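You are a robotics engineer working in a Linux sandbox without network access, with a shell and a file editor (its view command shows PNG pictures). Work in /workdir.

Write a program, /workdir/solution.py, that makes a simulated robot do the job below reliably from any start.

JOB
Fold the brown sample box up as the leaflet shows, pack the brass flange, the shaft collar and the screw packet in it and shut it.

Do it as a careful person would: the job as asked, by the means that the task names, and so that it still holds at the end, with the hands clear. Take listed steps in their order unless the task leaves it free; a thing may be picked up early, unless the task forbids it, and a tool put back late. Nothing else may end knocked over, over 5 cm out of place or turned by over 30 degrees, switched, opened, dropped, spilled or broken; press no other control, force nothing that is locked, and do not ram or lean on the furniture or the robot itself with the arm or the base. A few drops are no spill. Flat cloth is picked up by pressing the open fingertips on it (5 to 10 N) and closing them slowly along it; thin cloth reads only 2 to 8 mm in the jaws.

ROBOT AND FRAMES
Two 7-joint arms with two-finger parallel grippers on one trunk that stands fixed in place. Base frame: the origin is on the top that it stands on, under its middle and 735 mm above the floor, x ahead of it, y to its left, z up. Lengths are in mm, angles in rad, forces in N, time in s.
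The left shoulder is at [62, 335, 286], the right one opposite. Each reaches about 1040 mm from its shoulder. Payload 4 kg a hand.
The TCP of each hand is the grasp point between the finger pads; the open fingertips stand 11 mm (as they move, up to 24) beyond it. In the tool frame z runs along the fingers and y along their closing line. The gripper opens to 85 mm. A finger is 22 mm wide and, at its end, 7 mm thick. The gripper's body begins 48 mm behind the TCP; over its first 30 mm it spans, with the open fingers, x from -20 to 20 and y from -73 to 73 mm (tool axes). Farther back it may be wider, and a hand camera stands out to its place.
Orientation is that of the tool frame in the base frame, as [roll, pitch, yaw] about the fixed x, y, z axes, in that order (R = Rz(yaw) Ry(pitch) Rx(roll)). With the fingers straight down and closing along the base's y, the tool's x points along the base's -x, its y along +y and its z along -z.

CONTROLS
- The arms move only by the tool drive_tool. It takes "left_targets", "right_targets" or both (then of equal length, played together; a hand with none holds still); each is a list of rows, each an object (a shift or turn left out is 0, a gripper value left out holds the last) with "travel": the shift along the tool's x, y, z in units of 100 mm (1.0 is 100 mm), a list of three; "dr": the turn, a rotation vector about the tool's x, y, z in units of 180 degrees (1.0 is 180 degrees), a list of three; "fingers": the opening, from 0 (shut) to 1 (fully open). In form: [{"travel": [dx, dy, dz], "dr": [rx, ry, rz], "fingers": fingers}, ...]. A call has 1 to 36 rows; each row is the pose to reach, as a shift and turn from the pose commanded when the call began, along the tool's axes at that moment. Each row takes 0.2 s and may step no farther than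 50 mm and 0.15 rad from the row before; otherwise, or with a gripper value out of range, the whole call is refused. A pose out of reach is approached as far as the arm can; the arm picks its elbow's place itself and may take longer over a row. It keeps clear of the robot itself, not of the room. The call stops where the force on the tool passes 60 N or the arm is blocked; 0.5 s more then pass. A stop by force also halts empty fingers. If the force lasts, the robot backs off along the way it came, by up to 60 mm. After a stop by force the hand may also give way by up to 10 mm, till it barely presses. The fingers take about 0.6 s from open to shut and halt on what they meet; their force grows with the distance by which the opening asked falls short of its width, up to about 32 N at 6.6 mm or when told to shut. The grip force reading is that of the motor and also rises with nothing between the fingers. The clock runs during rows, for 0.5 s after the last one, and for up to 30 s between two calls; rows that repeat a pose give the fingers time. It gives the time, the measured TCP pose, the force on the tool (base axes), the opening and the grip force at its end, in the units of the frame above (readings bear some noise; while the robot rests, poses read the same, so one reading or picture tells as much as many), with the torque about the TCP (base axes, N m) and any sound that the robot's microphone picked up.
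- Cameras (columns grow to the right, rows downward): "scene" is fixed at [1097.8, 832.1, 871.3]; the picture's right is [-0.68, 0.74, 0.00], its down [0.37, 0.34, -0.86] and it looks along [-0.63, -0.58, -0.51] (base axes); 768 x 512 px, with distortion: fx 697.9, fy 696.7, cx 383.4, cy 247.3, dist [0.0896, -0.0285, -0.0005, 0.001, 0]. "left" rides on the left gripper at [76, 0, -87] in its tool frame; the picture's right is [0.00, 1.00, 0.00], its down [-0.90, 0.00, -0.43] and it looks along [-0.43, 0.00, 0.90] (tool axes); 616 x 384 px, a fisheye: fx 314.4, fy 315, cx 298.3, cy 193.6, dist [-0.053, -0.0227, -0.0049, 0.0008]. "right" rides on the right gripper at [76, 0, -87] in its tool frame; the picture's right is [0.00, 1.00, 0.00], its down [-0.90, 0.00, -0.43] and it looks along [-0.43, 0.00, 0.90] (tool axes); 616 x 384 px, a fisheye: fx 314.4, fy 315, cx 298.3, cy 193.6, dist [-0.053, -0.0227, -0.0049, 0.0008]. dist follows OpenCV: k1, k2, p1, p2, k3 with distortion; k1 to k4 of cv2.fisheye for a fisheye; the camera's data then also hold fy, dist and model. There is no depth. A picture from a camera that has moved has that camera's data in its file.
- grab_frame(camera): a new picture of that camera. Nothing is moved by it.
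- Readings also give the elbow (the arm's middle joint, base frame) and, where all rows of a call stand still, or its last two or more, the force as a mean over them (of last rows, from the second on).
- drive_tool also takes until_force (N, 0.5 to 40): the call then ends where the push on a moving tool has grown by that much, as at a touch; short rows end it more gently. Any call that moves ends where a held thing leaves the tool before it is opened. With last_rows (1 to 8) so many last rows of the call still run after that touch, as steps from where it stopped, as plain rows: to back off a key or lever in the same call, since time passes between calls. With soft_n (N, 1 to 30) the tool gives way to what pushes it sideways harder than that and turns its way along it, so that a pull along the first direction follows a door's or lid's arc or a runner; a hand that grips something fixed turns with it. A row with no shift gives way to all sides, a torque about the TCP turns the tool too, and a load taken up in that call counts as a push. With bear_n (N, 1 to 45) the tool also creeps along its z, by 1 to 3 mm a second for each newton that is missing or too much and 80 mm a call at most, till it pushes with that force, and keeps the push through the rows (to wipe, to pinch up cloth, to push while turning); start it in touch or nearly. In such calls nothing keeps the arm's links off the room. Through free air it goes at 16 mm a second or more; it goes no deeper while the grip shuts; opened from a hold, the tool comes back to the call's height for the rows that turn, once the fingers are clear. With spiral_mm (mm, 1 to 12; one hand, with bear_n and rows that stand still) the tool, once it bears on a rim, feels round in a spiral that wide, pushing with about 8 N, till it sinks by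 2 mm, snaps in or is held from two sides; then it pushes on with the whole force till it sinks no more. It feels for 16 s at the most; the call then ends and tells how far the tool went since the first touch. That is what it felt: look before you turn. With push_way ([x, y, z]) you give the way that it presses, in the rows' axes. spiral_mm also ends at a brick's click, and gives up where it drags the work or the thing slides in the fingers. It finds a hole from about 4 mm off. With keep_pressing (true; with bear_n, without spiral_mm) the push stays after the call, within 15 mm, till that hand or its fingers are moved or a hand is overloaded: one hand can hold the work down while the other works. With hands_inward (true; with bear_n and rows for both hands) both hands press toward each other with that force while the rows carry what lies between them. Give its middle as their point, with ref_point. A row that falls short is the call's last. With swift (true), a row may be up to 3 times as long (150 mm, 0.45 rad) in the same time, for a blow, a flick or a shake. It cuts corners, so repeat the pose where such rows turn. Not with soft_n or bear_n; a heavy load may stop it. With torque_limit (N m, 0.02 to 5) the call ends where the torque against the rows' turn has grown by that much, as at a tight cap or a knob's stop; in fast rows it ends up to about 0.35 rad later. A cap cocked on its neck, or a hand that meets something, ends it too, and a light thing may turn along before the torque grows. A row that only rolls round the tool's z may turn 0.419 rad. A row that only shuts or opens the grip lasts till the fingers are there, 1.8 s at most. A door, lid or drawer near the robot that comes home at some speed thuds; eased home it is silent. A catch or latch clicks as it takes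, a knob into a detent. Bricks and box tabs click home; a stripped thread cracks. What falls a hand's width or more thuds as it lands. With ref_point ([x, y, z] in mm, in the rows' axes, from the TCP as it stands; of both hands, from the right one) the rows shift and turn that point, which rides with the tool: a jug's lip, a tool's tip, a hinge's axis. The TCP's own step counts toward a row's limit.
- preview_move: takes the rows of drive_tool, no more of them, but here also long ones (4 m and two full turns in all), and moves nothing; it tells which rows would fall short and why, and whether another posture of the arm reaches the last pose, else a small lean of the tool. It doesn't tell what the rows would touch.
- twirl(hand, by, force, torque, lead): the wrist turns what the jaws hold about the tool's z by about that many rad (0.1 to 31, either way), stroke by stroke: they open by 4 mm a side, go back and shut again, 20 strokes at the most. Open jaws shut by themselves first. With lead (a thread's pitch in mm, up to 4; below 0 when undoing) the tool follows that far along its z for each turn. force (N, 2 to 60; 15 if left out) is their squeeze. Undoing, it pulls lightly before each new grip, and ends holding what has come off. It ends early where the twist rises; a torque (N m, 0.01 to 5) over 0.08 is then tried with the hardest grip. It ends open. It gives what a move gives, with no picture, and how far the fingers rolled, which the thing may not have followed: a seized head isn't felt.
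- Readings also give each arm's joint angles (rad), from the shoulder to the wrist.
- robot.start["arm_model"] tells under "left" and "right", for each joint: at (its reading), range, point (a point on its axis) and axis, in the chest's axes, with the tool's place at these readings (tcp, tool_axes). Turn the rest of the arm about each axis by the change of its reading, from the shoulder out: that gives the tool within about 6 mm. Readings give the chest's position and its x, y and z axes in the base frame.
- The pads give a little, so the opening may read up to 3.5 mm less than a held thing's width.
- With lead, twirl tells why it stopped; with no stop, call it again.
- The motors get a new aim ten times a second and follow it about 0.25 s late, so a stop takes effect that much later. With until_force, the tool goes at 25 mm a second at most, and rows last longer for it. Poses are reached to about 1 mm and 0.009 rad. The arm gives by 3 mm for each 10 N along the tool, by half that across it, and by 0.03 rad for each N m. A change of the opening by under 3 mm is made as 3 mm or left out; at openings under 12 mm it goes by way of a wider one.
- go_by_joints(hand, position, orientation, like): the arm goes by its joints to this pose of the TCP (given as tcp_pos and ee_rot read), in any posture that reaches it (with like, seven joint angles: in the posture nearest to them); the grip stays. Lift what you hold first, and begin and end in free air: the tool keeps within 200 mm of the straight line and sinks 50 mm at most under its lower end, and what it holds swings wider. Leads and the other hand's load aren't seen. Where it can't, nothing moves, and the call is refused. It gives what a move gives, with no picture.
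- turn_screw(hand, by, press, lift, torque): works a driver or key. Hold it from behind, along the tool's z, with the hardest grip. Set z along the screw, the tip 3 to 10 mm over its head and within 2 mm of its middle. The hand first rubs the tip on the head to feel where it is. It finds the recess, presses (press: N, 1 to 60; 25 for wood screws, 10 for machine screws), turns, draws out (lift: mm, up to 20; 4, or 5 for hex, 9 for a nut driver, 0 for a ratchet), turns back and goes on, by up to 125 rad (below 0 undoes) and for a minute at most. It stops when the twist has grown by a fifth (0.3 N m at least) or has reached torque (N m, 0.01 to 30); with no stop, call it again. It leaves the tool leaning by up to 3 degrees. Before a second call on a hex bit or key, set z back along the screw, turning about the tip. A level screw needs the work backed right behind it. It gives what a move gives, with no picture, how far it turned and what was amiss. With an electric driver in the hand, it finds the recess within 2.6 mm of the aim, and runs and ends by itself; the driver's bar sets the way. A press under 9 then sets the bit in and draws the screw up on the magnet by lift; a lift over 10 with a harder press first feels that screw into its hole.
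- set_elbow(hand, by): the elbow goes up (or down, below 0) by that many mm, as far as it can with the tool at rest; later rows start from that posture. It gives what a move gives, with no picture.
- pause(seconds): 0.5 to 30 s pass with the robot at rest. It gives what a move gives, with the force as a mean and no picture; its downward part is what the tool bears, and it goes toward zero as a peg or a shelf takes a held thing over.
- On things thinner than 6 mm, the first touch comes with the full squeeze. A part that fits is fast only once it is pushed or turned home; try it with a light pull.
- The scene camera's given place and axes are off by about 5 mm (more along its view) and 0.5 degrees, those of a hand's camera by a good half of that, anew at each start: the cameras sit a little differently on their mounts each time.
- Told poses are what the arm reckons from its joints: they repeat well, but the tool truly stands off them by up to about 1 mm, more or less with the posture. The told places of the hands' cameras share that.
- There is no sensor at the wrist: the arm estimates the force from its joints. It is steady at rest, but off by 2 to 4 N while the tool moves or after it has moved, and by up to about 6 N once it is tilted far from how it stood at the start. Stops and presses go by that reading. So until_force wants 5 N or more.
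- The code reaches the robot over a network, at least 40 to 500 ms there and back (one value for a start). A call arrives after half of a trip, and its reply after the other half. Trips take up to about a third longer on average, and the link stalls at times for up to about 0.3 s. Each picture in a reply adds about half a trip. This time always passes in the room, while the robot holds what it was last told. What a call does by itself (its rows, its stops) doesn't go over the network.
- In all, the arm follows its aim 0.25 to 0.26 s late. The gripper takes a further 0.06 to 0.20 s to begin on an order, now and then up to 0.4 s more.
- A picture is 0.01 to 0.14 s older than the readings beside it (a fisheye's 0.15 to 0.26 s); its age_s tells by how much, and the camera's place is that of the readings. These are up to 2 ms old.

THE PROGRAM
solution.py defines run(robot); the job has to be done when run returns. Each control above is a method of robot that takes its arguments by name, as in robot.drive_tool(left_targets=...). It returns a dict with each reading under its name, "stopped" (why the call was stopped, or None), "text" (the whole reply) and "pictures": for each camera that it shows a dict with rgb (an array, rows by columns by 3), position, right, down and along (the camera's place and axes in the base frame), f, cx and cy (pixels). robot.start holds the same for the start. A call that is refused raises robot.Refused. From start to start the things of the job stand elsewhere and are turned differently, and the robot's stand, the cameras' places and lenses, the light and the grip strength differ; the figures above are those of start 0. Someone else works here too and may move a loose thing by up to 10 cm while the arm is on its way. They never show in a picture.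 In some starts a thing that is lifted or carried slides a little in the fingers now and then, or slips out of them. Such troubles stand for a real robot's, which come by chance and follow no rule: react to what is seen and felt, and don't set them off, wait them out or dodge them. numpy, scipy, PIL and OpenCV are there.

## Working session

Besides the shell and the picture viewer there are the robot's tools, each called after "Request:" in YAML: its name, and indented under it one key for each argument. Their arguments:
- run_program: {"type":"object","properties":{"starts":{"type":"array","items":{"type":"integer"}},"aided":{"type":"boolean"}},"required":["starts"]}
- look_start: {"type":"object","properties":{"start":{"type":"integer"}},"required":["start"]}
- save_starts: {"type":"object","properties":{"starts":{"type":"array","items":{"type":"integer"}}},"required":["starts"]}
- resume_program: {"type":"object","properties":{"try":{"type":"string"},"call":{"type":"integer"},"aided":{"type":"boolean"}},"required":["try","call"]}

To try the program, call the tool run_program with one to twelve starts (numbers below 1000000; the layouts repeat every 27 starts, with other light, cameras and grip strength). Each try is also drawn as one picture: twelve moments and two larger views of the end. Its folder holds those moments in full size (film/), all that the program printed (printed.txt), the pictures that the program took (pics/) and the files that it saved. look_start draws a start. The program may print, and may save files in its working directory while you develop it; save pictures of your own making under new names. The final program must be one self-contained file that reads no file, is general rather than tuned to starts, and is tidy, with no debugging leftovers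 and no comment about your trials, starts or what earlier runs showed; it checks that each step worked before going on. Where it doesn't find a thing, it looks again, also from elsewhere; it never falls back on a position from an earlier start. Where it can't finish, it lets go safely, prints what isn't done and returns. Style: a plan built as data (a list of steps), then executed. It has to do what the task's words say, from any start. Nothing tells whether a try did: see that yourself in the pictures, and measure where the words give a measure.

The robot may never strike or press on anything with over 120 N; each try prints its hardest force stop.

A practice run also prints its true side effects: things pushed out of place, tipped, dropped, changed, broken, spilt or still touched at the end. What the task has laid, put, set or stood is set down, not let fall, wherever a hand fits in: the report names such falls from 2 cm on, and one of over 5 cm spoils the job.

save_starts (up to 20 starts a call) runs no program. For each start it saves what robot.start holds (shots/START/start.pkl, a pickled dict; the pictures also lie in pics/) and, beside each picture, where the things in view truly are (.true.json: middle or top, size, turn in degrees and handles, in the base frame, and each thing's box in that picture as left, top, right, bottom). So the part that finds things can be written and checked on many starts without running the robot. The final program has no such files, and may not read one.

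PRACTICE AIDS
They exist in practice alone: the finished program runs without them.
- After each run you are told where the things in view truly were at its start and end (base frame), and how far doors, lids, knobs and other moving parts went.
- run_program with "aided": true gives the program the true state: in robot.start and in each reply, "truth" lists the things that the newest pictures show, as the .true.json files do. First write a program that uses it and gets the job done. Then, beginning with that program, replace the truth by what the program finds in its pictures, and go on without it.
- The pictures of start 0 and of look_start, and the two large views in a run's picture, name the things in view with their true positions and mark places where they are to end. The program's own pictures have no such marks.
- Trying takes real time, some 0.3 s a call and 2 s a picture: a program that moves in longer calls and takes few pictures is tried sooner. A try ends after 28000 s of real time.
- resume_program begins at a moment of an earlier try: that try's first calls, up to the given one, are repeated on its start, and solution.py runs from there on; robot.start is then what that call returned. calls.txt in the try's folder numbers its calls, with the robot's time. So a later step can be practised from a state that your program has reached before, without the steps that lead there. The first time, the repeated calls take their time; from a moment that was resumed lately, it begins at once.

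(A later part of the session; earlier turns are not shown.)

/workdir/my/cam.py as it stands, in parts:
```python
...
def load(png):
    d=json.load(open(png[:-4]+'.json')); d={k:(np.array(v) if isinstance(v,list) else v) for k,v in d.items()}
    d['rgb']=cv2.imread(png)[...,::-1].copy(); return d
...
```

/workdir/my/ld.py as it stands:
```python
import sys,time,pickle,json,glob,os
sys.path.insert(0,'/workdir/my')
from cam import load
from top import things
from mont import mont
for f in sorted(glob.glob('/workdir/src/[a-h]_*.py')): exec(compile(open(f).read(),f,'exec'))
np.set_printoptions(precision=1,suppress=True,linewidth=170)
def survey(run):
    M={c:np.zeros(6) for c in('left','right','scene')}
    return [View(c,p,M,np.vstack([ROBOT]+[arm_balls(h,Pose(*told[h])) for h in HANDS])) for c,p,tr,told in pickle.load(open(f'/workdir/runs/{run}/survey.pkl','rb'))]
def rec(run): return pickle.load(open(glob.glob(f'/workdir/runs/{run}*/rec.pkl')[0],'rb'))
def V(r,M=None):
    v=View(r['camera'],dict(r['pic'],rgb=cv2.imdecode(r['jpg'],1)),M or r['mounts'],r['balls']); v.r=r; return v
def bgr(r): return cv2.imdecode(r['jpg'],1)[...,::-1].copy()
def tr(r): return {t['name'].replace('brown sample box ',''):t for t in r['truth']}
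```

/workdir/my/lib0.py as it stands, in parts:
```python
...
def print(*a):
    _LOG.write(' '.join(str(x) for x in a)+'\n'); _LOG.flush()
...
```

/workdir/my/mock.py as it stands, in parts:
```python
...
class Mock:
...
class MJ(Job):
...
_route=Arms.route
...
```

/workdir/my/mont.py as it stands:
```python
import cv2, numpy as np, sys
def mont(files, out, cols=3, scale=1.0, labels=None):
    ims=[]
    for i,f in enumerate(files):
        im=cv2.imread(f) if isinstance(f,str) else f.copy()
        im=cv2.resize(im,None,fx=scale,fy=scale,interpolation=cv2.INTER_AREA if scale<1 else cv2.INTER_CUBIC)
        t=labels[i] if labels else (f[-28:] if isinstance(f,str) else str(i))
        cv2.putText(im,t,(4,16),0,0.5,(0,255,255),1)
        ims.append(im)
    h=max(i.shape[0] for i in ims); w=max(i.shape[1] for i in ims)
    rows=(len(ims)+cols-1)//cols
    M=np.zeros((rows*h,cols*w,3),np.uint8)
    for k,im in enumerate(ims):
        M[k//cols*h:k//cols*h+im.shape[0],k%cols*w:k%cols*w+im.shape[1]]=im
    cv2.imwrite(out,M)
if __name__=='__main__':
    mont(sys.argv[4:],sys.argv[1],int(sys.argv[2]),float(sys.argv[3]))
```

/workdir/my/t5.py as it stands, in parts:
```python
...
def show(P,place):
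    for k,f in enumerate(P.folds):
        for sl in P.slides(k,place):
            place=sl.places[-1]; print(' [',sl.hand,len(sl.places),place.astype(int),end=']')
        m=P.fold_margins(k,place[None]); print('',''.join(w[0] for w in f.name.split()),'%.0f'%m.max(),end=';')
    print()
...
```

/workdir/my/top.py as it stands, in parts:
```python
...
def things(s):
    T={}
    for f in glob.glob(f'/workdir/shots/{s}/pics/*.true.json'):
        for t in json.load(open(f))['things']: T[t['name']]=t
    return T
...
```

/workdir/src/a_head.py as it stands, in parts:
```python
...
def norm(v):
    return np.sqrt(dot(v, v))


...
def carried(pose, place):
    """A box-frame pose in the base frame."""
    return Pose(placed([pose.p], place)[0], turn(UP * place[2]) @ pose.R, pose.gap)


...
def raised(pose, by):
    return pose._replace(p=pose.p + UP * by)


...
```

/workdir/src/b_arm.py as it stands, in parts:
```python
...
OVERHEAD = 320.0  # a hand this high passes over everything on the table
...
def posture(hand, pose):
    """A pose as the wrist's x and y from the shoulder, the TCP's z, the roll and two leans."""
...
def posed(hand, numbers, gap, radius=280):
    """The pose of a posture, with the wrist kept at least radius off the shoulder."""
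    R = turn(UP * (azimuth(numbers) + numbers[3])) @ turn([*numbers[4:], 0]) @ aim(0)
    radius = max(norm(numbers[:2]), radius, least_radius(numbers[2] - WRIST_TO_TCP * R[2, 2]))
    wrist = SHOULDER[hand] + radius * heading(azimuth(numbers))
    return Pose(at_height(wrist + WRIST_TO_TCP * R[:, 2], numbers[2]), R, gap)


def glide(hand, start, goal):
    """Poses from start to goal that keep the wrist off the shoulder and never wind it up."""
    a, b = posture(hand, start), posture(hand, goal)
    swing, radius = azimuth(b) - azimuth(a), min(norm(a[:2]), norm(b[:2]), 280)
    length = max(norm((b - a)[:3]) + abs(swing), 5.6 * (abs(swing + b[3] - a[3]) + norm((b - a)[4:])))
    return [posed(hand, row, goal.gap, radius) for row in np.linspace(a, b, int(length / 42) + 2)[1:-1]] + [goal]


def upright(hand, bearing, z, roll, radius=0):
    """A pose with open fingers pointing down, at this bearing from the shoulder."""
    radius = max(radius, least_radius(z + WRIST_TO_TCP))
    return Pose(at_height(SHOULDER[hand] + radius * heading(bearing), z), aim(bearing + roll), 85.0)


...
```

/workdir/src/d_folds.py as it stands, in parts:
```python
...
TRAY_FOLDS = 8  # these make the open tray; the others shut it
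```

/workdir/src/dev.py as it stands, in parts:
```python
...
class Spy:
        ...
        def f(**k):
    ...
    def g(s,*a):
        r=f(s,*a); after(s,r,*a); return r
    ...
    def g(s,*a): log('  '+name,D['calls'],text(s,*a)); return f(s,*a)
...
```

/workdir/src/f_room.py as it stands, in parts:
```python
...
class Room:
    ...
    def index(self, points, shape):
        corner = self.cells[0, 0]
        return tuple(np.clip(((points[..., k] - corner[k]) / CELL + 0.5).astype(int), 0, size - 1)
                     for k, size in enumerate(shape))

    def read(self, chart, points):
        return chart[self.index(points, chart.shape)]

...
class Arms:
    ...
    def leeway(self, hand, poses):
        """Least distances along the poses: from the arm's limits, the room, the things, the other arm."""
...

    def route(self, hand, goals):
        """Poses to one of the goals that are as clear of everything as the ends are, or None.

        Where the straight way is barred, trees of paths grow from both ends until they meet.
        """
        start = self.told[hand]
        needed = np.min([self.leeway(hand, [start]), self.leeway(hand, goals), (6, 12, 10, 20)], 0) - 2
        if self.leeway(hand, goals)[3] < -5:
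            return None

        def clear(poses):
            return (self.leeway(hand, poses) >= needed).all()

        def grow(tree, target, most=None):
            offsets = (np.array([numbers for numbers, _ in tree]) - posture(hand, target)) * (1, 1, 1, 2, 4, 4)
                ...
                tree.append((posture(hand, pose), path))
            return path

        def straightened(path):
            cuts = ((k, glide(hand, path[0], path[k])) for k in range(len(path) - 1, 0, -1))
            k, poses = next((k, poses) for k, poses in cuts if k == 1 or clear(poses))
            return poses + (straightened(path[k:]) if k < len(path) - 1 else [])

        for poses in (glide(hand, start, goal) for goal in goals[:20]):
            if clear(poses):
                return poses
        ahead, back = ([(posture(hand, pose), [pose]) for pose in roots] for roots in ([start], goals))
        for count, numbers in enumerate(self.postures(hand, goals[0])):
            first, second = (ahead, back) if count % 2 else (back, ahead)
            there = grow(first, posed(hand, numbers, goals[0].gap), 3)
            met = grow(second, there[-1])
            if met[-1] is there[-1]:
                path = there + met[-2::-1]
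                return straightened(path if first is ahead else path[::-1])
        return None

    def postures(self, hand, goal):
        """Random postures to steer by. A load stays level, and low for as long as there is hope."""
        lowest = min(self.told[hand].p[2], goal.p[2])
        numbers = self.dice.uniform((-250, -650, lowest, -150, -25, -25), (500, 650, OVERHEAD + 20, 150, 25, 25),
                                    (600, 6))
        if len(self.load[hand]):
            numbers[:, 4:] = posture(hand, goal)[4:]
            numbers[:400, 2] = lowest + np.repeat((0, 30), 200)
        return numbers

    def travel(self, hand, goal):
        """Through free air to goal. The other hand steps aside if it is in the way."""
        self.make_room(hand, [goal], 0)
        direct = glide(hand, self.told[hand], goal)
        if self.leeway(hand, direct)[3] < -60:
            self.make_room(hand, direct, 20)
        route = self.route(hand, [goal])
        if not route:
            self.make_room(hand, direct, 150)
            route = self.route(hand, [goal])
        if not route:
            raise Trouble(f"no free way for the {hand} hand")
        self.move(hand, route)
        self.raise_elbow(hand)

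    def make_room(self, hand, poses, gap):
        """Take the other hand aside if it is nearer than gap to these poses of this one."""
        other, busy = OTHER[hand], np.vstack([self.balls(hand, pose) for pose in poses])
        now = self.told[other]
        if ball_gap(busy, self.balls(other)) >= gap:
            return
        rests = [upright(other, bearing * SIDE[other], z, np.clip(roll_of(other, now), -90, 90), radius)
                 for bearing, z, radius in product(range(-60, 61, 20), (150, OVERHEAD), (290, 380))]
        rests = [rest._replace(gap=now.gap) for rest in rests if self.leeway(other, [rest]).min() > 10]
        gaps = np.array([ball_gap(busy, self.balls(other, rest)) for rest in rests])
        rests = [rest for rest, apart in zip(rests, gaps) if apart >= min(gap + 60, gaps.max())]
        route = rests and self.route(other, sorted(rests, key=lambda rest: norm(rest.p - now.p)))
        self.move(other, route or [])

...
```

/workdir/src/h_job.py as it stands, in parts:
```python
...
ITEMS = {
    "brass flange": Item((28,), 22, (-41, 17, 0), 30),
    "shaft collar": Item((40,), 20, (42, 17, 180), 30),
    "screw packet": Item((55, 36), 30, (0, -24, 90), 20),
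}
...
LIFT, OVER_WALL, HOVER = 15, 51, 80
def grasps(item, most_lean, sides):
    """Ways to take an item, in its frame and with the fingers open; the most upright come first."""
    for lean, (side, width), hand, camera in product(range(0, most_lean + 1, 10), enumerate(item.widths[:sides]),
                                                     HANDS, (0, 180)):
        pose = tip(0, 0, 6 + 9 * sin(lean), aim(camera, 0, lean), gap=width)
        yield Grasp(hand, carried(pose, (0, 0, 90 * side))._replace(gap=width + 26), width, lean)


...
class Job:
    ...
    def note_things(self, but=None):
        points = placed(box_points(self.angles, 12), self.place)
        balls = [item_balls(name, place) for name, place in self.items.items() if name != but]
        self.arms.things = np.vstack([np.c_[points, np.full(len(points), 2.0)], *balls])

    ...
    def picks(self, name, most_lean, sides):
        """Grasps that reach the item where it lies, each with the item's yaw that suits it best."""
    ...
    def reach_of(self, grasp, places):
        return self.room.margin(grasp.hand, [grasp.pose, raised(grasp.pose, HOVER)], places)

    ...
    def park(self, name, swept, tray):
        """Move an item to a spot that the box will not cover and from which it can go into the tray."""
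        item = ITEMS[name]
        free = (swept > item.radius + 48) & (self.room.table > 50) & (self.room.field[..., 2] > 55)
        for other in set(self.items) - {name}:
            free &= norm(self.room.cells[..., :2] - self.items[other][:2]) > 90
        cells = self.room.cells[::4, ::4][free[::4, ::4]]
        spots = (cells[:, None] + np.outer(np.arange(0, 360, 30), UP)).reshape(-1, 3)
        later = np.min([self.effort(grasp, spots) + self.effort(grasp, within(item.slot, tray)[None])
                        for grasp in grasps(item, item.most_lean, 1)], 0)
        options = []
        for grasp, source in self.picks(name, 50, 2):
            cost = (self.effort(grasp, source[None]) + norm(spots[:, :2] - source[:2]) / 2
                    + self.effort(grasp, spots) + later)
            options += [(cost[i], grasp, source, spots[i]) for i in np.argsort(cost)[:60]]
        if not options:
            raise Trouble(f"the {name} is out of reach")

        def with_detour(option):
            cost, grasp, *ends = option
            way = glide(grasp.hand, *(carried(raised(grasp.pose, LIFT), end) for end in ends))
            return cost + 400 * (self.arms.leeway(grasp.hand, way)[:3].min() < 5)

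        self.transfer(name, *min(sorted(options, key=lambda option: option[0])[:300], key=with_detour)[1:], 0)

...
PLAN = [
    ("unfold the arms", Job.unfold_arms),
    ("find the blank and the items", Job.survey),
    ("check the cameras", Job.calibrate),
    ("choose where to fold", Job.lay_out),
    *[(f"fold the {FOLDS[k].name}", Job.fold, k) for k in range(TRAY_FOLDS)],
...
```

```bash
cd /workdir; cat src/dev.py; cat my/mock.py my/mk.sh my/sum.sh my/l.sh my/vw.py; nproc
```

```text
# ---- dev hooks
import pickle, time
np.set_printoptions(precision=1, suppress=True, linewidth=200)
LOG=open('log.txt','w'); REC=[]; TRUTH={}; D={'step':'','calls':0,'t0':time.time()}
def log(*a): print(*a,file=LOG,flush=True)
def short(n): return ''.join(w[0] for w in n.split())
class Spy:
    def __init__(s,r): s._r=r; s.Refused=r.Refused; s.start=r.start
    def __getattr__(s,n):
        def f(**k):
            r=getattr(s._r,n)(**k); D['calls']+=1; D['t']=r.get('t',D.get('t'))
            if n=='grab_frame':
                D['truth']=r.get('truth') or []
                for t in D['truth']: TRUTH[t['name'].replace('brown sample box ','')]=t
            else:
                if r['stopped']: log('   STOP',D['calls'],n,r['stopped'][:90])
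                if 'short by' in r['text']: log('   SHORT',D['calls'],[l for l in r['text'].split('\n') if 'short by' in l][0][:160])
                if 'heard' in r['text']: log('   HEARD',D['calls'],[l for l in r['text'].split('\n') if 'heard' in l][0][:80])
                if n=='set_elbow': D['elbows']=D.get('elbows',0)+1
                if n=='go_by_joints': log('  ',n,k['hand'],np.round(r[k['hand']+'_joint angles'],2).tolist())
                for h in HANDS:
                    q=np.array(r[h+'_joint angles'])
                    if h+'_targets' in k:
                        if q[1]<0.03 or abs(q[6])>2.9 or abs(q[4])>2.6 or abs(q[2])>1.3: log('   JOINTS',D['calls'],h,q.round(2).tolist())
                        D['fmax']=max(D.get('fmax',0),norm(np.array(r[h+'_wrist_force'])))
            return r
        return f
def true_angles(): return {n:t['now'] for n,t in TRUTH.items() if 'now' in t}
_view=Job.view
def view(s,c):
    v=_view(s,c); v.n=len(REC)
    REC.append(dict(camera=c,pic={k:x for k,x in v.picture.items() if k!='rgb'},jpg=cv2.imencode('.png',v.picture['rgb'])[1],truth=D['truth'],step=D['step'],place=s.place,angles=dict(s.angles),items=dict(s.items),mounts={k:m.copy() for k,m in s.mounts.items()},balls=v.in_the_way,call=D['calls']))
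    return v
Job.view=view
def err(s):
    b=TRUTH.get('brown sample box')
    return np.r_[s.place[:2]-b['centre'][:2],wrap(s.place[2]-b['yaw'])] if b else ''
_fit=fit_box
def fit_box(*a,**k):
    f=_fit(*a,**k); D['fits']=D.get('fits','')+f' {len(f.found)}/{len(f.missed)}/{f.spread:.2f}'; return f
def wrap_method(name,after):
    f=getattr(Job,name)
    def g(s,*a):
        r=f(s,*a); after(s,r,*a); return r
    g.__name__=name; setattr(Job,name,g)
def fits(): return D.pop('fits','')
wrap_method('locate',lambda s,r,v,*sh: log('  loc',D['calls'],f'v{len(REC)-1}',s.place,'err',err(s),f'moved {r:.1f}',fits()))
wrap_method('find',lambda s,r,n,v=(): log('  find',D['calls'],f'v{len(REC)-1}',n[6:],r,'err',r[:2]-TRUTH[n]['centre'][:2] if n in TRUTH else '',wrap(2*(r[2]-TRUTH[n]['yaw']+90))/2 if 'pack' in n and n in TRUTH else ''))
wrap_method('calibrate',lambda s,r: log('  cal',s.place,'err',err(s),fits(),s.mounts['left'].round(2).tolist(),s.mounts['right'].round(2).tolist()))
wrap_method('survey',lambda s,r: log('  survey',s.place,'err',err(s),fits()))
wrap_method('bring',lambda s,r,k: log('  way',D['calls'],[w is r[0] for w in s.planner.folds[k].ways].index(True),r[1],'margin %.0f'%s.planner.fold_margins(k,s.place[None]).max()))
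_judge=Job.judge
def judge(s,fold):
    try: _judge(s,fold)
    finally: log('  true',{short(n):int(a) for n,a in true_angles().items() if abs(a)>2},'\n  mine',{short(n):int(a) for n,a in s.angles.items()},'fmax %.0f'%D.pop('fmax',0))
Job.judge=judge
def before(name,text):
    f=getattr(Job,name)
    def g(s,*a): log('  '+name,D['calls'],text(s,*a)); return f(s,*a)
    setattr(Job,name,g)
before('transfer',lambda s,n,g,a,b,fl:f'{n[6:]} {g.hand} lean {g.lean} w {g.width} {a} -> {b}')
before('slide',lambda s,sl:f'{sl.hand} {sl.grip.p[0]:.0f} n={len(sl.places)} -> {sl.places[-1]}')
before('drag',lambda s,sl:f'-> {sl.places[-1]}')
_drive=Arms.drive
def drive(s,h,rows,o):
    n=_drive(s,h,rows,o); m=s.measured(h); d=m.p-rows[-1].p; a=norm(Rotation.from_matrix(m.R.T@rows[-1].R).as_rotvec(degrees=True))
    if tip_of(m)[2]>80 and (norm(d)>1 or a>.7): log('  mine sync',D['calls'],h,d,'%.1f'%a)
    return n
Arms.drive=drive
STATES={}
def staged(i,what,f):
    def g(job,*a):
        D['step']=what; log(f"{what} [call {D['calls']} t={D.get('t',0):.0f} real={time.time()-D['t0']:.0f}]")
        STATES[D['calls']]=pickle.dumps((i,{k:v for k,v in job.__dict__.items() if k not in('room','arms','planner','overviews')},{h:tuple(p) for h,p in job.arms.told.items()},D.get('plan'),TRUTH))
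        pickle.dump(STATES,open('states.pkl','wb'))
        if what==STOP_AT: raise SystemExit
        try: r=getattr(job,f.__name__)(*a)
        except Trouble as e: log('  TROUBLE',D['calls'],str(e)[:90]); raise
        if f.__name__=='lay_out':
            p=job.planner; pickle.dump((job.room.table.astype('f4'),job.room.tall.astype('f4'),job.room.field.astype('f2'),[f.name for f in p.folds],p.onward),open('plan.pkl','wb'))
        return r
    return g
STOP_AT=None
PLAN=[(w,staged(i,w,f),*a) for i,(w,f,*a) in enumerate(PLAN)]
_run=run
def run(robot):
    try: _run(Spy(robot))
    except SystemExit: pass
    finally: pickle.dump(REC,open('rec.pkl','wb'))
def resume0(robot,run,v,call):
    r=pickle.load(open(f'/workdir/runs/{run}/rec.pkl','rb'))[v]; j=Job(Spy(robot)); j.place,j.angles,j.items=r['place'],r['angles'],r['items']; j.mounts.update(r['mounts']); j.note_things(); D['calls']=call; return j
def resume(robot,run,call,replan=False):
    i,state,told,plan,truth=pickle.loads(pickle.load(open(f'/workdir/runs/{run}/states.pkl','rb'))[call]); TRUTH.update(truth)
    j=Job(Spy(robot)); j.__dict__.update(state); j.arms.told={h:Pose(*p) for h,p in told.items()}; D['calls']=call; D['plan']=plan or run; j.note_things()
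    j.room.table,j.room.tall,field,names,onward=pickle.load(open(f"/workdir/runs/{D['plan']}/plan.pkl",'rb')); j.room.field=field.astype('f4')
    p=j.planner=Planner.__new__(Planner); p.room,p.costs,p.grips,p.onward=j.room,{},{},onward
    folds=[next(f for f in FOLDS if f.name==n) for n in names]; p.work_back(folds,(),0)
    for k in range(len(folds)): p.grips[k]=list(product(HANDS,pinches(p.before[k]))) or [(None,None)]
    if replan: p.work_back(folds,range(max(0,PLAN[i][2] if 'fold the' in PLAN[i][0] else TRAY_FOLDS),len(folds)),np.zeros(len(PLACES)))
    return j,i
def go_on(run_name,call,stop=None,replan=False):
    def run(robot):
        global Job,PLAN,STOP_AT
        j,i=resume(robot,run_name,call,replan); Job=lambda r:j; PLAN=PLAN[i:]; STOP_AT=stop
        try: _run(None)
        except SystemExit: pass
        finally: pickle.dump(REC,open('rec.pkl','wb'))
    return run
def ang(): return ' '.join(f'{short(n)}={a:.0f}' for n,a in true_angles().items() if abs(a)>.4)
def tplace(): b=TRUTH['brown sample box']; return np.r_[b['centre'][:2],b['yaw']]
def watch(j,k,fine=(),upto=None,pick=None):
    ways=FOLDS[k].ways; m=way_margins(j.room,ways,j.place[None])[...,0]; i,w=pick or np.unravel_index(np.argmax(m.clip(None,14)),m.shape)
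    way=ways[i]; A=j.arms; hands={'work':HANDS[w],'hold':HANDS[1-w]}; j.hover(hands,way); log(FOLDS[k].name,len(ways),i,w,'%.0f'%m.max())
    play(j,hands,way[:upto],fine); return hands
def play(j,hands,way,fine=()):
    A=j.arms; old={}
    for n,st in enumerate(way):
        h=hands[st.role]; P=[carried(p,j.place) for p in st.poses]
        for part in ([[p] for p in P] if n in fine else [P]):
            try: A.move(h,part,st.step)
            except Trouble as e: log('TROUBLE',str(e)[:60])
            F=turn(-UP*j.place[2])@A.reply[h+'_wrist_force']; o=A.reply[h+'_opening']; t=in_box_frame(tip_of(A.measured(h)),j.place)
            if st.role=='work' or not st.press:
                j.view(hands['work']); now={short(a):round(b) for a,b in true_angles().items()}; now['|']=str(tplace().astype(int))
                log(f"#{D['calls']} s{n}{st.role[0]} v{len(REC)-1}",t.round().astype(int),'F',F.round().astype(int),f'o{o:.0f}',' '.join(f'{a}={b}' for a,b in now.items() if old.get(a,0)!=b)); old=now
        if st.press: A.press(h,st.press); j.view(h) if n else 0; log('  pressed',in_box_frame(tip_of(A.measured(h)),j.place),A.reply[h+'_wrist_force'],ang() if n else '')
        if st.dwell: A.wait(st.dwell)
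def saving(f):
    def run(robot):
        try: f(robot)
        finally: pickle.dump(REC,open('rec.pkl','wb'))
    return run
TRIES=2
import sys; ARGS=sys.argv[1:]; sys.argv=sys.argv[:1]
exec(open('/workdir/my/t5.py').read())
class Mock:
    class Refused(Exception): pass
    def __init__(s,n):
        s.start=pickle.load(open(f'/workdir/shots/{n}/start.pkl','rb')); s.r=dict(s.start); s.calls=s.rows=s.pics=0; s.width=None; s.high=0
    def out(s): s.calls+=1; return dict(s.r,text='',stopped=None)
    def drive_tool(s,**k):
        for h in HANDS:
            if h+'_targets' in k:
                R=Rotation.from_euler('xyz',s.r[h+'_ee_rot']).as_matrix(); p=np.array(s.r[h+'_tcp_pos']); t=k[h+'_targets'][-1]; s.rows+=len(k[h+'_targets'])
                p=p+R@np.array(t['travel'])*100; R=R@turn(np.array(t['dr'])*180)
                s.r[h+'_tcp_pos']=p; s.r[h+'_ee_rot']=Rotation.from_matrix(R).as_euler('xyz'); s.r[h+'_opening']=max(t['fingers']*85,s.width or 0)
                w=wrist_of(Pose(p,R,0)); s.r[h+'_elbow']=w-FOREARM*forearm_of(h,w)[0]; s.r[h+'_joint angles']=[0,.3,0,1,0,1,0]; s.high=max(s.high,s.job.arms.told[h].p[2]*0+tip_of(Pose(p,R,s.width or 0))[2] if len(s.job.arms.load[h]) else 0)
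        return s.out()
    def pause(s,**k): return s.out()
    set_elbow=pause
class MJ(Job):
    def view(s,c): s.arms.robot.pics+=1
    def survey(s):
        s.overview(0); T=things(s.n); b=T['brown sample box']; s.place=np.array([*b['centre'][:2],b['yaw']]); r=fake_room(s.n); s.room.__dict__.update(r.__dict__)
        for n in ITEMS: s.items[n]=np.array([*T[n]['centre'][:2],T[n]['yaw']-90 if 'packet' in n else 0])
        s.note_things()
    def confirm(s,h): pass
    def calibrate(s): s.look_round(1); s.look_round(0)
    def lay_out(s):
        f=f'/tmp/plan{s.n}.pkl'
        if os.path.exists(f): s.planner=pickle.load(open(f,'rb')); s.planner.room=s.room
        else:
            Job.lay_out(s); s.planner.room=None; pickle.dump(s.planner,open(f,'wb')); s.planner.room=s.room
    def locate(s,v,o=None,n={}): s.angles={**s.angles,**n}; s.note_things(); return 0
    def find(s,n,v=()):
        if s.tg is not None and s.tg[1]: s.items[n]=s.tg[0]
        if s.tg is not None: s.tg[1]=True
        s.note_things(); return s.items[n]
    def transfer(s,n,g,a,b,fl):
        print(f' <{n[6:9]} {g.hand[0]} lean{np.degrees(np.arccos(-g.pose.R[2,2])):.0f} {b[:2].astype(int) if not fl else "box"}>',end=''); s.arms.robot.width=g.width; s.tg=[b,False]
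        try: Job.transfer(s,n,g,a,b,fl)
        finally: s.arms.robot.width=None; s.tg=None
    def slide(s,sl): print(' slide',sl.places[-1].astype(int),end=''); Job.slide(s,sl)
    def drag(s,sl): print(' drag',end=''); Job.drag(s,sl)
_route=Arms.route
def route(s,h,g):
    t=time.time(); r=_route(s,h,g); a=s.told[h]; g=g[0]
    if r and time.time()-t>1.5: print(' (%.0fs)'%(time.time()-t),end='')
    def d(p): return f'{tip_of(p).astype(int)} b{bearing_of(h,p):.0f} r{norm((wrist_of(p)-SHOULDER[h])[:2]):.0f} roll{roll_of(h,p):.0f} lean{np.degrees(np.arccos(-p.R[2,2])):.0f}'
    if r is None and os.environ.get('V'): print('\n   FAIL',h,'load',len(s.load[h]),d(a),s.leeway(h,[a]).astype(int),'->',d(g),s.leeway(h,[g]).astype(int),'direct',s.leeway(h,glide(h,a,g)).astype(int),'other',tip_of(s.told[OTHER[h]]).astype(int),'%.1fs'%(time.time()-t))
    if r and len(s.load[h]): s.robot.high=max(s.robot.high,max(tip_of(p._replace(gap=40))[2] for p in r))
    return r
Arms.route=route
search_box=lambda v,a,around,*r: np.array(around)
for n in map(int,ARGS):
    t=time.time(); m=Mock(n); j=MJ(m); j.n=n; m.job=j; j.tg=None; print(n,end=':')
    for name,f,*a in PLAN:
        try: getattr(j,f.__name__)(*a)
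        except Trouble as e: print(' !!',name,e,end=''); break
    print(' | high %.0f'%m.high,m.calls,m.rows,m.pics,'%.0fs'%(time.time()-t),flush=True)
cd /workdir/src; cat [a-i]_*.py $1 > ../solution.py
for d in /workdir/runs/$1_*; do echo "=== $(basename $d)"; grep -v -E "^  (loc|find|cal|survey|way|mine)|^(unfold|find the|check the|choose)|JOINTS" $d/log.txt | sed -e "s/[{}',]//g; s/: /=/g; s/  */ /g; s/real=[0-9]*//; s/^fold the //" | cut -c1-${2:-130}; done
cat /workdir/runs/$1*/log.txt | grep -v "mine sync" | sed "s/[{}',]//g; s/: /=/g; s/  */ /g" | cut -c1-${2:-130}
import sys; A=sys.argv[1:]; sys.argv=sys.argv[:1]
exec(open('/workdir/my/ld.py').read())
R=rec(A[0]); ims=[]
for a in A[1:]:
    im=bgr(R[int(a)]); cv2.putText(im,a,(8,24),0,.8,(0,255,255),2); ims.append(im)
n=2 if len(ims)<=4 else 3
while len(ims)%n: ims.append(0*ims[0])
cv2.imwrite('/workdir/my/a.png',np.vstack([np.hstack(ims[i:i+n]) for i in range(0,len(ims),n)]))
2
```

```bash
cd /workdir; python3 - <<'E'
import re
p='src/f_room.py'; s=open(p).read()
s=s.replace('''    def route(self, hand, goals):
        """Poses to one of the goals that are as clear of everything as the ends are, or None.

        Where the straight way is barred, trees of paths grow from both ends until they meet.
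        """
        start = self.told[hand]
''','''    def route(self, hand, start, goals):
        """Poses to one of the goals that are as clear of everything as the ends are, or None.

        Where the straight way is barred, trees of paths grow from both ends until they meet.
        """
''')
s=s.replace("enumerate(self.postures(hand, goals[0]))","enumerate(self.postures(hand, start, goals[0]))")
s=s.replace('''    def postures(self, hand, goal):
        """Random postures to steer by. A load stays level, and low for as long as there is hope."""
        lowest = min(self.told[hand].p[2], goal.p[2])
        numbers = self.dice.uniform((-250, -650, lowest, -150, -25, -25), (500, 650, OVERHEAD + 20, 150, 25, 25),
                                    (600, 6))
        if len(self.load[hand]):
            numbers[:, 4:] = posture(hand, goal)[4:]
            numbers[:400, 2] = lowest + np.repeat((0, 30), 200)
        return numbers
''','''    def postures(self, hand, start, goal):
        """Random postures to steer by. A load stays low for as long as there is hope."""
        lowest = min(start.p[2], goal.p[2])
        numbers = self.dice.uniform((-250, -650, lowest, -150, -35, -35),
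                                    (500, 650, OVERHEAD + 20, 150, 35, 35), (1000, 6))
        if len(self.load[hand]):
            numbers[:200, 4:] = posture(hand, goal)[4:]
            numbers[:700, 2] = lowest + np.repeat((0, 12, 30), (200, 300, 200))
        return numbers
''')
s=s.replace("route = self.route(hand, [goal])","route = self.route(hand, self.told[hand], [goal])")
s=s.replace("self.route(other, sorted(","self.route(other, now, sorted(")
s=s.replace("product(range(-60, 61, 20), (150","product(range(-40, 61, 20), (150")
open(p,'w').write(s)
p='my/mock.py'; s=open(p).read()
s=s.replace("def route(s,h,g):\n    t=time.time(); r=_route(s,h,g); a=s.told[h]; g=g[0]","def route(s,h,a,g):\n    t=time.time(); r=_route(s,h,a,g); g=g[0]")
open(p,'w').write(s)
E
cat my/t5.py; (V=1 timeout 550 python3 my/mock.py 12 18 > /tmp/m1.txt 2>&1 &  V=1 timeout 550 python3 my/mock.py 15 2 > /tmp/m2.txt 2>&1; wait); cat /tmp/m1.txt /tmp/m2.txt
```

```text
exec(open('/workdir/my/ld.py').read())
def fake_room(s,edge=None):
    T=things(s); r=Room(); X,Y=r.cells[...,0],r.cells[...,1]; B=T['brown sample box']['yaw']<0
    table=(X<(500 if B else edge or 300))&(X>(-120 if B else -260))&(Y>-600)&(Y<(400 if B else 560))
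    tall=np.zeros_like(table)
    if B:
        L=T.get('leaflet',{'centre':[400,-350],'yaw':-90}); q=(r.cells-[*L['centre'][:2],0])@turn(UP*L['yaw']); tall=(abs(q[...,0])<210)&(abs(q[...,1])<97)
    r.table=-distance_to(table); r.tall=distance_to(tall)
    r.field=np.minimum(r.field,np.maximum(r.tall[...,None].astype('f4'),r.heights-TALLEST)); r.tall=np.minimum(r.tall,FARTHEST-X)
    return r
def show(P,place):
    for k,f in enumerate(P.folds):
        for sl in P.slides(k,place):
            place=sl.places[-1]; print(' [',sl.hand,len(sl.places),place.astype(int),end=']')
        m=P.fold_margins(k,place[None]); print('',''.join(w[0] for w in f.name.split()),'%.0f'%m.max(),end=';')
    print()
if __name__=='__main__':
  for s in map(int,sys.argv[1:]):
    t=time.time(); r=fake_room(s); b=things(s)["brown sample box"]; place=np.array([*b["centre"][:2],b["yaw"]]); P=Planner(r,FOLDS,place)
    print(s,place,'%.0f s'%(time.time()-t)); show(P,place)
12: <fla l lean0 [280 180]> <col l lean20 [380 160]> drag drag drag (2s) slide [260 -60 160] <fla l lean0 box> (2s) <col l lean0 box> <pac r lean30 [ 400 -220]>
   FAIL right load 8 [  22 -463   23] b-90 r296 roll12 lean30 [ 45  58 175 441] -> [ 400 -220   23] b44 r275 roll106 lean30 [ 24  71  23 139] direct [  24 -125   23  139] other [351  85 133] 5.1s

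   FAIL right load 8 [  22 -463   23] b-90 r296 roll12 lean30 [ 45  58 175 555] -> [ 400 -220   23] b44 r275 roll106 lean30 [ 24  71  23 275] direct [  24 -125   23  275] other [332 230 133] 4.9s
 !! pack the screw packet no free way for the right hand | high 27 205 1566 58 32s
18: <col l lean10 [420 340]> <fla l lean20 [ 20 160]> <pac r lean40 [ 160 -520]>
   FAIL right load 8 [  96 -225   22] b39 r300 roll-16 lean40 [ 48  24  40 186] -> [ 160 -516   22] b-76 r413 roll-14 lean40 [ 48  57 335 330] direct [ 28 -84  49 206] other [ 20 158  92] 5.0s

   FAIL right load 8 [  96 -225   22] b39 r300 roll-16 lean40 [ 48  24  40 186] -> [ 160 -516   22] b-76 r413 roll-14 lean40 [ 48  57 335 330] direct [ 28 -84  49 206] other [ 20 158  92] 4.6s
 !! fold the right side no free way for the right hand | high 27 42 271 13 18s
15: <col l lean30 [420 340]> <fla r lean20 [ 180 -200]> drag drag drag drag drag drag slide [260  40  20] slide [200  80  40] <fla r lean20 box> <col l lean0 box> <pac l lean0 box> slide [300  80  10]
   FAIL left load 0 [ 59 187 100] b-96 r262 roll-48 lean21 [ 38  47 100  46] -> [350 330 126] b0 r290 roll-48 lean0 [ 61  69 206  19] direct [ 38  49 102 -97] other [176 284 103] 4.7s

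   FAIL left load 0 [ 59 187 100] b-96 r262 roll-48 lean21 [ 38  47 100  -2] -> [332 429 126] b20 r290 roll-48 lean0 [ 61  69 257 179] direct [ 38  45 101 -66] other [141  31 107] 4.5s

   FAIL left load 0 [ 59 187 100] b-96 r262 roll-48 lean21 [ 38  47 100  -2] -> [332 230 126] b-20 r290 roll-48 lean0 [ 61  99 136 147] direct [ 40  45 102 -66] other [141  31 107] 4.6s
 | high 27 308 2229 87 29s
2: <col l lean10 [440 220]> <fla l lean30 [420 340]> drag slide [ 260  160 -140]
   FAIL left load 0 [350 330 139] b0 r290 roll90 lean0 [ 61  75 100  25] -> [152  70 100] b-70 r276 roll-70 lean0 [60 79 97 37] direct [ 51  79  97 -48] other [297 134  98] 4.4s
 slide [ 280  160 -180] <fla l lean0 box> <col l lean10 box> <pac l lean0 box> slide [120 140 -80] | high 27 263 1985 77 16s
```

Request:
look_start:
  start: 12

```text
t: 0.0
left_tcp_pos: [369.6, -67.3, 266.9]
left_ee_rot: [3.141, -0.002, -3.142]
left_wrist_force: [0.0, 0.0, 0.0]
left_ft_torque: [0.0, 0.0, 0.0]
left_opening: 85.2
left_gripper_force: 0.0
left_joint angles: [0.949, 0.494, 0.072, 1.335, -0.037, 1.314, 2.265]
left_elbow: [181.1, 170.9, 655.9]
right_tcp_pos: [407.5, -632.0, 281.5]
right_ee_rot: [3.14, -0.002, -3.141]
right_wrist_force: [0.0, 0.0, 0.1]
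right_ft_torque: [0.0, 0.0, 0.0]
right_opening: 85.2
right_gripper_force: 0.1
right_joint angles: [-0.607, 0.384, 0.164, 1.463, -0.063, 1.302, -2.367]
right_elbow: [186.9, -424.8, 675.0]
chest position: [-0.1, 0.0, 285.7]
chest axes: [[1.0, 0.0, 0.0], [0.0, 1.0, 0.0], [0.0, 0.0, 1.0]]
pictures: runs/063_start12/pics/000_scene.png, runs/063_start12/pics/000_right.png, runs/063_start12/pics/000_left.png
```

View /workdir/runs/063_start12/pics/000_scene.png

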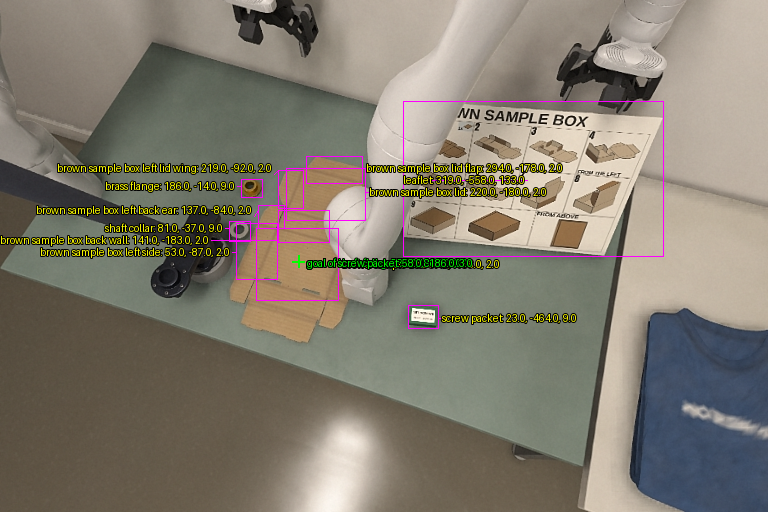

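```bash
cd /workdir; cat my/ld.py; python3 - <<'E'
import sys; sys.argv=sys.argv[:1]
exec(open('/workdir/my/ld.py').read())
for s in range(27):
    T=things(s); print(s,' '.join(f"{n.split()[-1][:6]}({t['centre'][0]:.0f},{t['centre'][1]:.0f},{t.get('yaw',0):.0f})" for n,t in T.items() if n in ITEMS or n in('brown sample box','leaflet')))
E
```

```text
import sys,time,pickle,json,glob,os
sys.path.insert(0,'/workdir/my')
from cam import load
from top import things
from mont import mont
for f in sorted(glob.glob('/workdir/src/[a-h]_*.py')): exec(compile(open(f).read(),f,'exec'))
np.set_printoptions(precision=1,suppress=True,linewidth=170)
def survey(run):
    M={c:np.zeros(6) for c in('left','right','scene')}
    return [View(c,p,M,np.vstack([ROBOT]+[arm_balls(h,Pose(*told[h])) for h in HANDS])) for c,p,tr,told in pickle.load(open(f'/workdir/runs/{run}/survey.pkl','rb'))]
def rec(run): return pickle.load(open(glob.glob(f'/workdir/runs/{run}*/rec.pkl')[0],'rb'))
def V(r,M=None):
    v=View(r['camera'],dict(r['pic'],rgb=cv2.imdecode(r['jpg'],1)),M or r['mounts'],r['balls']); v.r=r; return v
def bgr(r): return cv2.imdecode(r['jpg'],1)[...,::-1].copy()
def tr(r): return {t['name'].replace('brown sample box ',''):t for t in r['truth']}
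0 box(169,-12,122) flange(93,-225,13) collar(222,-222,97) packet(59,241,-3)
1 box(155,136,82) flange(124,-198,179) collar(256,-75,169) packet(233,341,-77)
2 box(140,100,-108) flange(140,266,-169) collar(258,243,76) packet(27,-156,79) leafle(364,-336,-98)
3 box(227,26,111) flange(173,-150,-31) collar(159,-221,-161) packet(236,214,-5)
4 box(178,102,110) flange(58,-161,-27) collar(216,-102,99) packet(224,360,56)
5 box(138,-71,105) flange(256,-202,-86) collar(173,-244,64) packet(225,199,-160)
6 box(181,64,82) flange(194,-85,-107) collar(86,-210,151) packet(244,263,-117)
7 box(147,6,65) flange(101,-209,139) collar(205,-166,90) packet(182,304,-94)
8 box(204,-133,116) flange(309,-309,55) collar(211,-305,28) packet(282,153,-96)
9 box(155,114,99) flange(104,-68,-118) collar(92,-152,25) packet(243,309,-20)
10 box(170,-23,117) flange(177,-236,18) collar(44,-241,72) packet(155,224,149)
11 box(156,25,55) flange(90,-173,-165) collar(191,-219,92) packet(161,295,-165)
12 box(57,-186,-88) flange(186,-14,20) collar(81,-37,-78) packet(23,-464,-78) leafle(319,-558,-78)
13 box(193,44,75) flange(202,-171,-125) collar(33,-203,30) packet(211,239,147)
14 box(211,14,83) flange(303,-251,180) collar(155,-135,-57) packet(175,335,123)
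15 box(180,85,-64) flange(43,232,139) collar(143,271,-152) packet(43,-165,161)
16 box(149,122,91) flange(89,-27,-172) collar(17,-191,-44) packet(171,336,13)
17 box(157,59,108) flange(77,-240,-173) collar(213,-161,129) packet(199,295,-118)
18 box(167,-32,-94) flange(112,118,113) collar(292,191,-118) packet(99,-224,-67) leafle(361,-432,-82)
19 box(82,-190,95) flange(155,-334,129) collar(251,-346,70) packet(238,190,24)
20 box(234,-3,85) flange(256,-243,132) collar(142,-176,-160) packet(85,182,123)
21 box(151,53,109) flange(304,-223,86) collar(366,-55,-151) packet(210,301,135)
22 box(132,-32,-97) flange(8,232,-176) collar(147,130,36) packet(98,-224,-134) leafle(338,-448,-89)
23 box(211,-60,77) flange(200,-281,-177) collar(158,-194,-60) packet(114,215,27)
24 box(193,45,78) flange(331,-127,-163) collar(108,-179,-173) packet(186,287,-5)
25 box(196,-46,87) flange(157,131,-106) collar(162,-300,31) packet(180,217,-47)
26 box(168,-1,-108) flange(12,110,101) collar(89,166,82) packet(134,-212,90) leafle(403,-424,-94)
```

```bash
cd /workdir; cat > my/t13.py <<'E'
import sys; sys.argv=sys.argv[:1]
src=open('/workdir/my/mock.py').read(); exec(src[:src.index('for n in map(int,ARGS)')])
class Stop(Exception): pass
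def tr_(s,n,g,a,b,fl):
    if n=='screw packet': s.dbg=(n,g,a,b,fl); raise Stop
    _t(s,n,g,a,b,fl)
_t=MJ.transfer; MJ.transfer=tr_
def until(n):
    m=Mock(n); j=MJ(m); j.n=n; m.job=j; j.tg=None
    for name,f,*a in PLAN:
        try: getattr(j,f.__name__)(*a)
        except Stop: return j
j=until(12); n,g,a,b,fl=j.dbg; A=j.arms; j.note_things(but=n)
s=carried(raised(g.pose,LIFT),a); e=carried(raised(g.pose,LIFT),b)
for z in (100,200,260,300,320,340):
    u=[posed('right',np.r_[posture('right',p)[:2],z,posture('right',p)[3:]],0) for p in (s,e)]
    print(z,[A.leeway('right',glide('right',p,q)).astype(int) for p,q in ((s,u[0]),u,(u[1],e))])
E
python3 my/t13.py
```

```text
 <fla l lean0 [280 180]> <col l lean20 [380 160]> drag drag drag (2s) slide [260 -60 160] <fla l lean0 box> (2s) <col l lean0 box>100 [array([ 49,  79, 202, 232]), array([  39, -124,  105,  -19]), array([ 24,  67,  23, -22])]
200 [array([ 35,  74, 205, 218]), array([  36, -100,  169,  -18]), array([ 24,  67,  23, -30])]
260 [array([ 15,  77, 206, 211]), array([ 14, -40, 221,  20]), array([ 24,  60,  23, -32])]
300 [array([ 14,  84, 208, 211]), array([ 14,   0, 260,  35]), array([ 24,  45,  23, -32])]
320 [array([ 10,  84, 210, 211]), array([ 10,  20, 280,  35]), array([ 24,  40,  23, -32])]
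340 [array([  6,  84, 210, 211]), array([  6,  26, 299,  39]), array([ 20,  35,  23, -32])]
```

```bash
cd /workdir; python3 - <<'E'
p='src/b_arm.py'; s=open(p).read()
s=s.replace('''def upright(hand,''','''def over_the_top(hand, start, goal):
    a, b = (posed(hand, posture(hand, raised(pose, OVERHEAD + 5 - pose.p[2])), goal.gap) for pose in (start, goal))
    return glide(hand, start, a) + glide(hand, a, b) + glide(hand, b, goal)


def upright(hand,''')
open(p,'w').write(s)
p='src/f_room.py'; s=open(p).read()
s=s.replace('''        for poses in (glide(hand, start, goal) for goal in goals[:20]):
            if clear(poses):
                return poses
''','''        def plain(way):
            return next(filter(clear, (way(hand, start, goal) for goal in goals[:20])), None)

        if plain(glide):
            return plain(glide)
''')
s=s.replace('''                return straightened(path if first is ahead else path[::-1])
        return None
''','''                return straightened(path if first is ahead else path[::-1])
        return plain(over_the_top)
''')
open(p,'w').write(s)
p='src/h_job.py'; s=open(p).read()
s=s.replace('''                        for grasp in grasps(item, item.most_lean, 1)], 0)
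''','''                        for grasp in grasps(item, item.most_lean, 1)], 0) + norm(spots[:, :2] - tray[:2]) / 3
''')
open(p,'w').write(s)
E
(V=1 timeout 550 python3 my/mock.py 12 18 22 > /tmp/m1.txt 2>&1 &  V=1 timeout 550 python3 my/mock.py 15 2 26 > /tmp/m2.txt 2>&1; wait); cat /tmp/m1.txt /tmp/m2.txt | grep -v '^$' | cut -c1-330
```

```text
12: <fla l lean0 [280 180]> <col l lean20 [380 160]> drag drag drag (2s) slide [260 -60 160] <fla l lean0 box> (2s) <col l lean0 box> <pac r lean30 [ 400 -220]> (6s) <pac r lean0 box> slide [300  40 170] | high 306 281 2156 80 29s
18: <col l lean10 [420 340]> <fla l lean20 [ 20 160]> <pac r lean40 [ 160 -520]>
   FAIL right load 8 [  96 -225   22] b39 r300 roll-16 lean40 [ 48  24  40 186] -> [ 160 -516   22] b-76 r413 roll-14 lean40 [ 48  57 335 330] direct [ 28 -84  49 206] other [ 20 158  92] 6.3s
   FAIL right load 8 [  96 -225   22] b39 r300 roll-16 lean40 [ 48  24  40 186] -> [ 160 -516   22] b-76 r413 roll-14 lean40 [ 48  57 335 330] direct [ 28 -84  49 206] other [ 20 158  92] 4.8s
 !! fold the right side no free way for the right hand | high 27 42 271 13 20s
22: <col l lean20 [440 340]> drag slide [260  60  20] <fla l lean30 box> (4s) (6s) <col l lean20 box> <pac r lean30 [120 -60]> <pac r lean0 box> slide [300  60  10] | high 56 250 1842 74 21s
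15: <col l lean30 [420 340]> <fla r lean20 [ 180 -200]> drag drag drag drag drag drag slide [260  40  20] slide [200  80  40] <fla r lean20 box> <col l lean0 box> <pac l lean0 box> slide [300  80  10]
   FAIL left load 0 [ 59 187 100] b-96 r262 roll-48 lean21 [ 38  47 100  46] -> [350 330 126] b0 r290 roll-48 lean0 [ 61  69 206  19] direct [ 38  49 102 -97] other [176 284 103] 5.3s
   FAIL left load 0 [ 59 187 100] b-96 r262 roll-48 lean21 [ 38  47 100  -2] -> [332 429 126] b20 r290 roll-48 lean0 [ 61  69 257 179] direct [ 38  45 101 -66] other [141  31 107] 4.3s
   FAIL left load 0 [ 59 187 100] b-96 r262 roll-48 lean21 [ 38  47 100  -2] -> [332 230 126] b-20 r290 roll-48 lean0 [ 61  99 136 147] direct [ 40  45 102 -66] other [141  31 107] 4.5s
 | high 27 308 2229 87 35s
2: <col l lean10 [440 220]> <fla l lean30 [420 340]> drag slide [ 260  160 -140]
   FAIL left load 0 [350 330 139] b0 r290 roll90 lean0 [ 61  75 100  25] -> [152  70 100] b-70 r276 roll-70 lean0 [60 79 97 37] direct [ 51  79  97 -48] other [297 134  98] 4.3s
 slide [ 280  160 -180] <fla l lean0 box> <col l lean10 box> <pac l lean0 box> slide [120 140 -80] | high 27 263 1997 77 18s
26: <col l lean20 [440 340]>
   FAIL left load 0 [282 143 139] b-40 r290 roll90 lean0 [ 61 135 139  77] -> [ 89 164  93] b-78 r280 roll3 lean20 [49 75 84 30] direct [49 62 84  1] other [211 -36 154] 5.8s
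 <fla l lean30 [ 20 200]> (3s) slide [260  60  20] <fla l lean30 box> (3s) <col l lean20 box> <pac l lean0 box> (5s) slide [300  60  10] | high 57 244 1911 72 30s
```

```bash
cd /workdir; cat > my/t14.py <<'E'
exec(open('/workdir/my/t13.py').read().split('j=until(12)')[0])
j=until(18); n,g,a,b,fl=j.dbg; A=j.arms; print(j.place,j.items)
swept,tray=j.planner.swept(range(0,TRAY_FOLDS),j.place); show(j.planner,j.place)
im=np.zeros(swept.shape+(3,),'u1'); im[j.room.table>0]=60; im[swept<78]=(0,60,120); im[swept<0]=(0,120,220); im[j.room.field[...,2]<55]=(120,0,0); im[j.room.field[...,2]<0]=(255,0,0)
for p in j.items.values(): cv2.circle(im,tuple(int(x) for x in j.room.index(p,swept.shape)[::-1]),5,(0,255,0),-1)
cv2.imwrite('my/a.png',cv2.resize(im[::-1,::-1],None,fx=3,fy=3))
for g,s in j.picks(n,50,2): print(g.hand,g.lean,g.width,s,j.reach_of(g,s[None]))
E
python3 my/t14.py
```

```text
 <col l lean10 [420 340]> <fla l lean20 [ 20 160]>[167. -32. -94.] {'brass flange': array([ 20., 160., 300.]), 'shaft collar': array([420., 340., 120.]), 'screw packet': array([  99., -224., -157.])}
 ls 8; [ right 12 [260  60  20]] rs 19; rfe 16; lfe 33; rbe 26; lbe 30; fw 20; iw 27; rlw 26; llw 31; [ right 3 [300  60  10]] lf 19; l 27;
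left 10 55 [  99. -224.   23.] [20.]
left 20 55 [  99. -224.   23.] [14.1]
left 20 55 [  99. -224.   23.] [8.]
left 30 55 [  99. -224.   23.] [17.2]
left 30 55 [  99. -224.   23.] [16.5]
left 30 36 [  99. -224.   23.] [19.8]
right 30 36 [  99. -224.   23.] [8.1]
left 40 55 [  99. -224.   23.] [24.2]
left 40 55 [  99. -224.   23.] [20.5]
right 40 55 [  99. -224.   23.] [24.2]
left 50 55 [  99. -224.   23.] [27.]
left 50 55 [  99. -224.   23.] [11.3]
right 50 55 [  99. -224.   23.] [27.]
```

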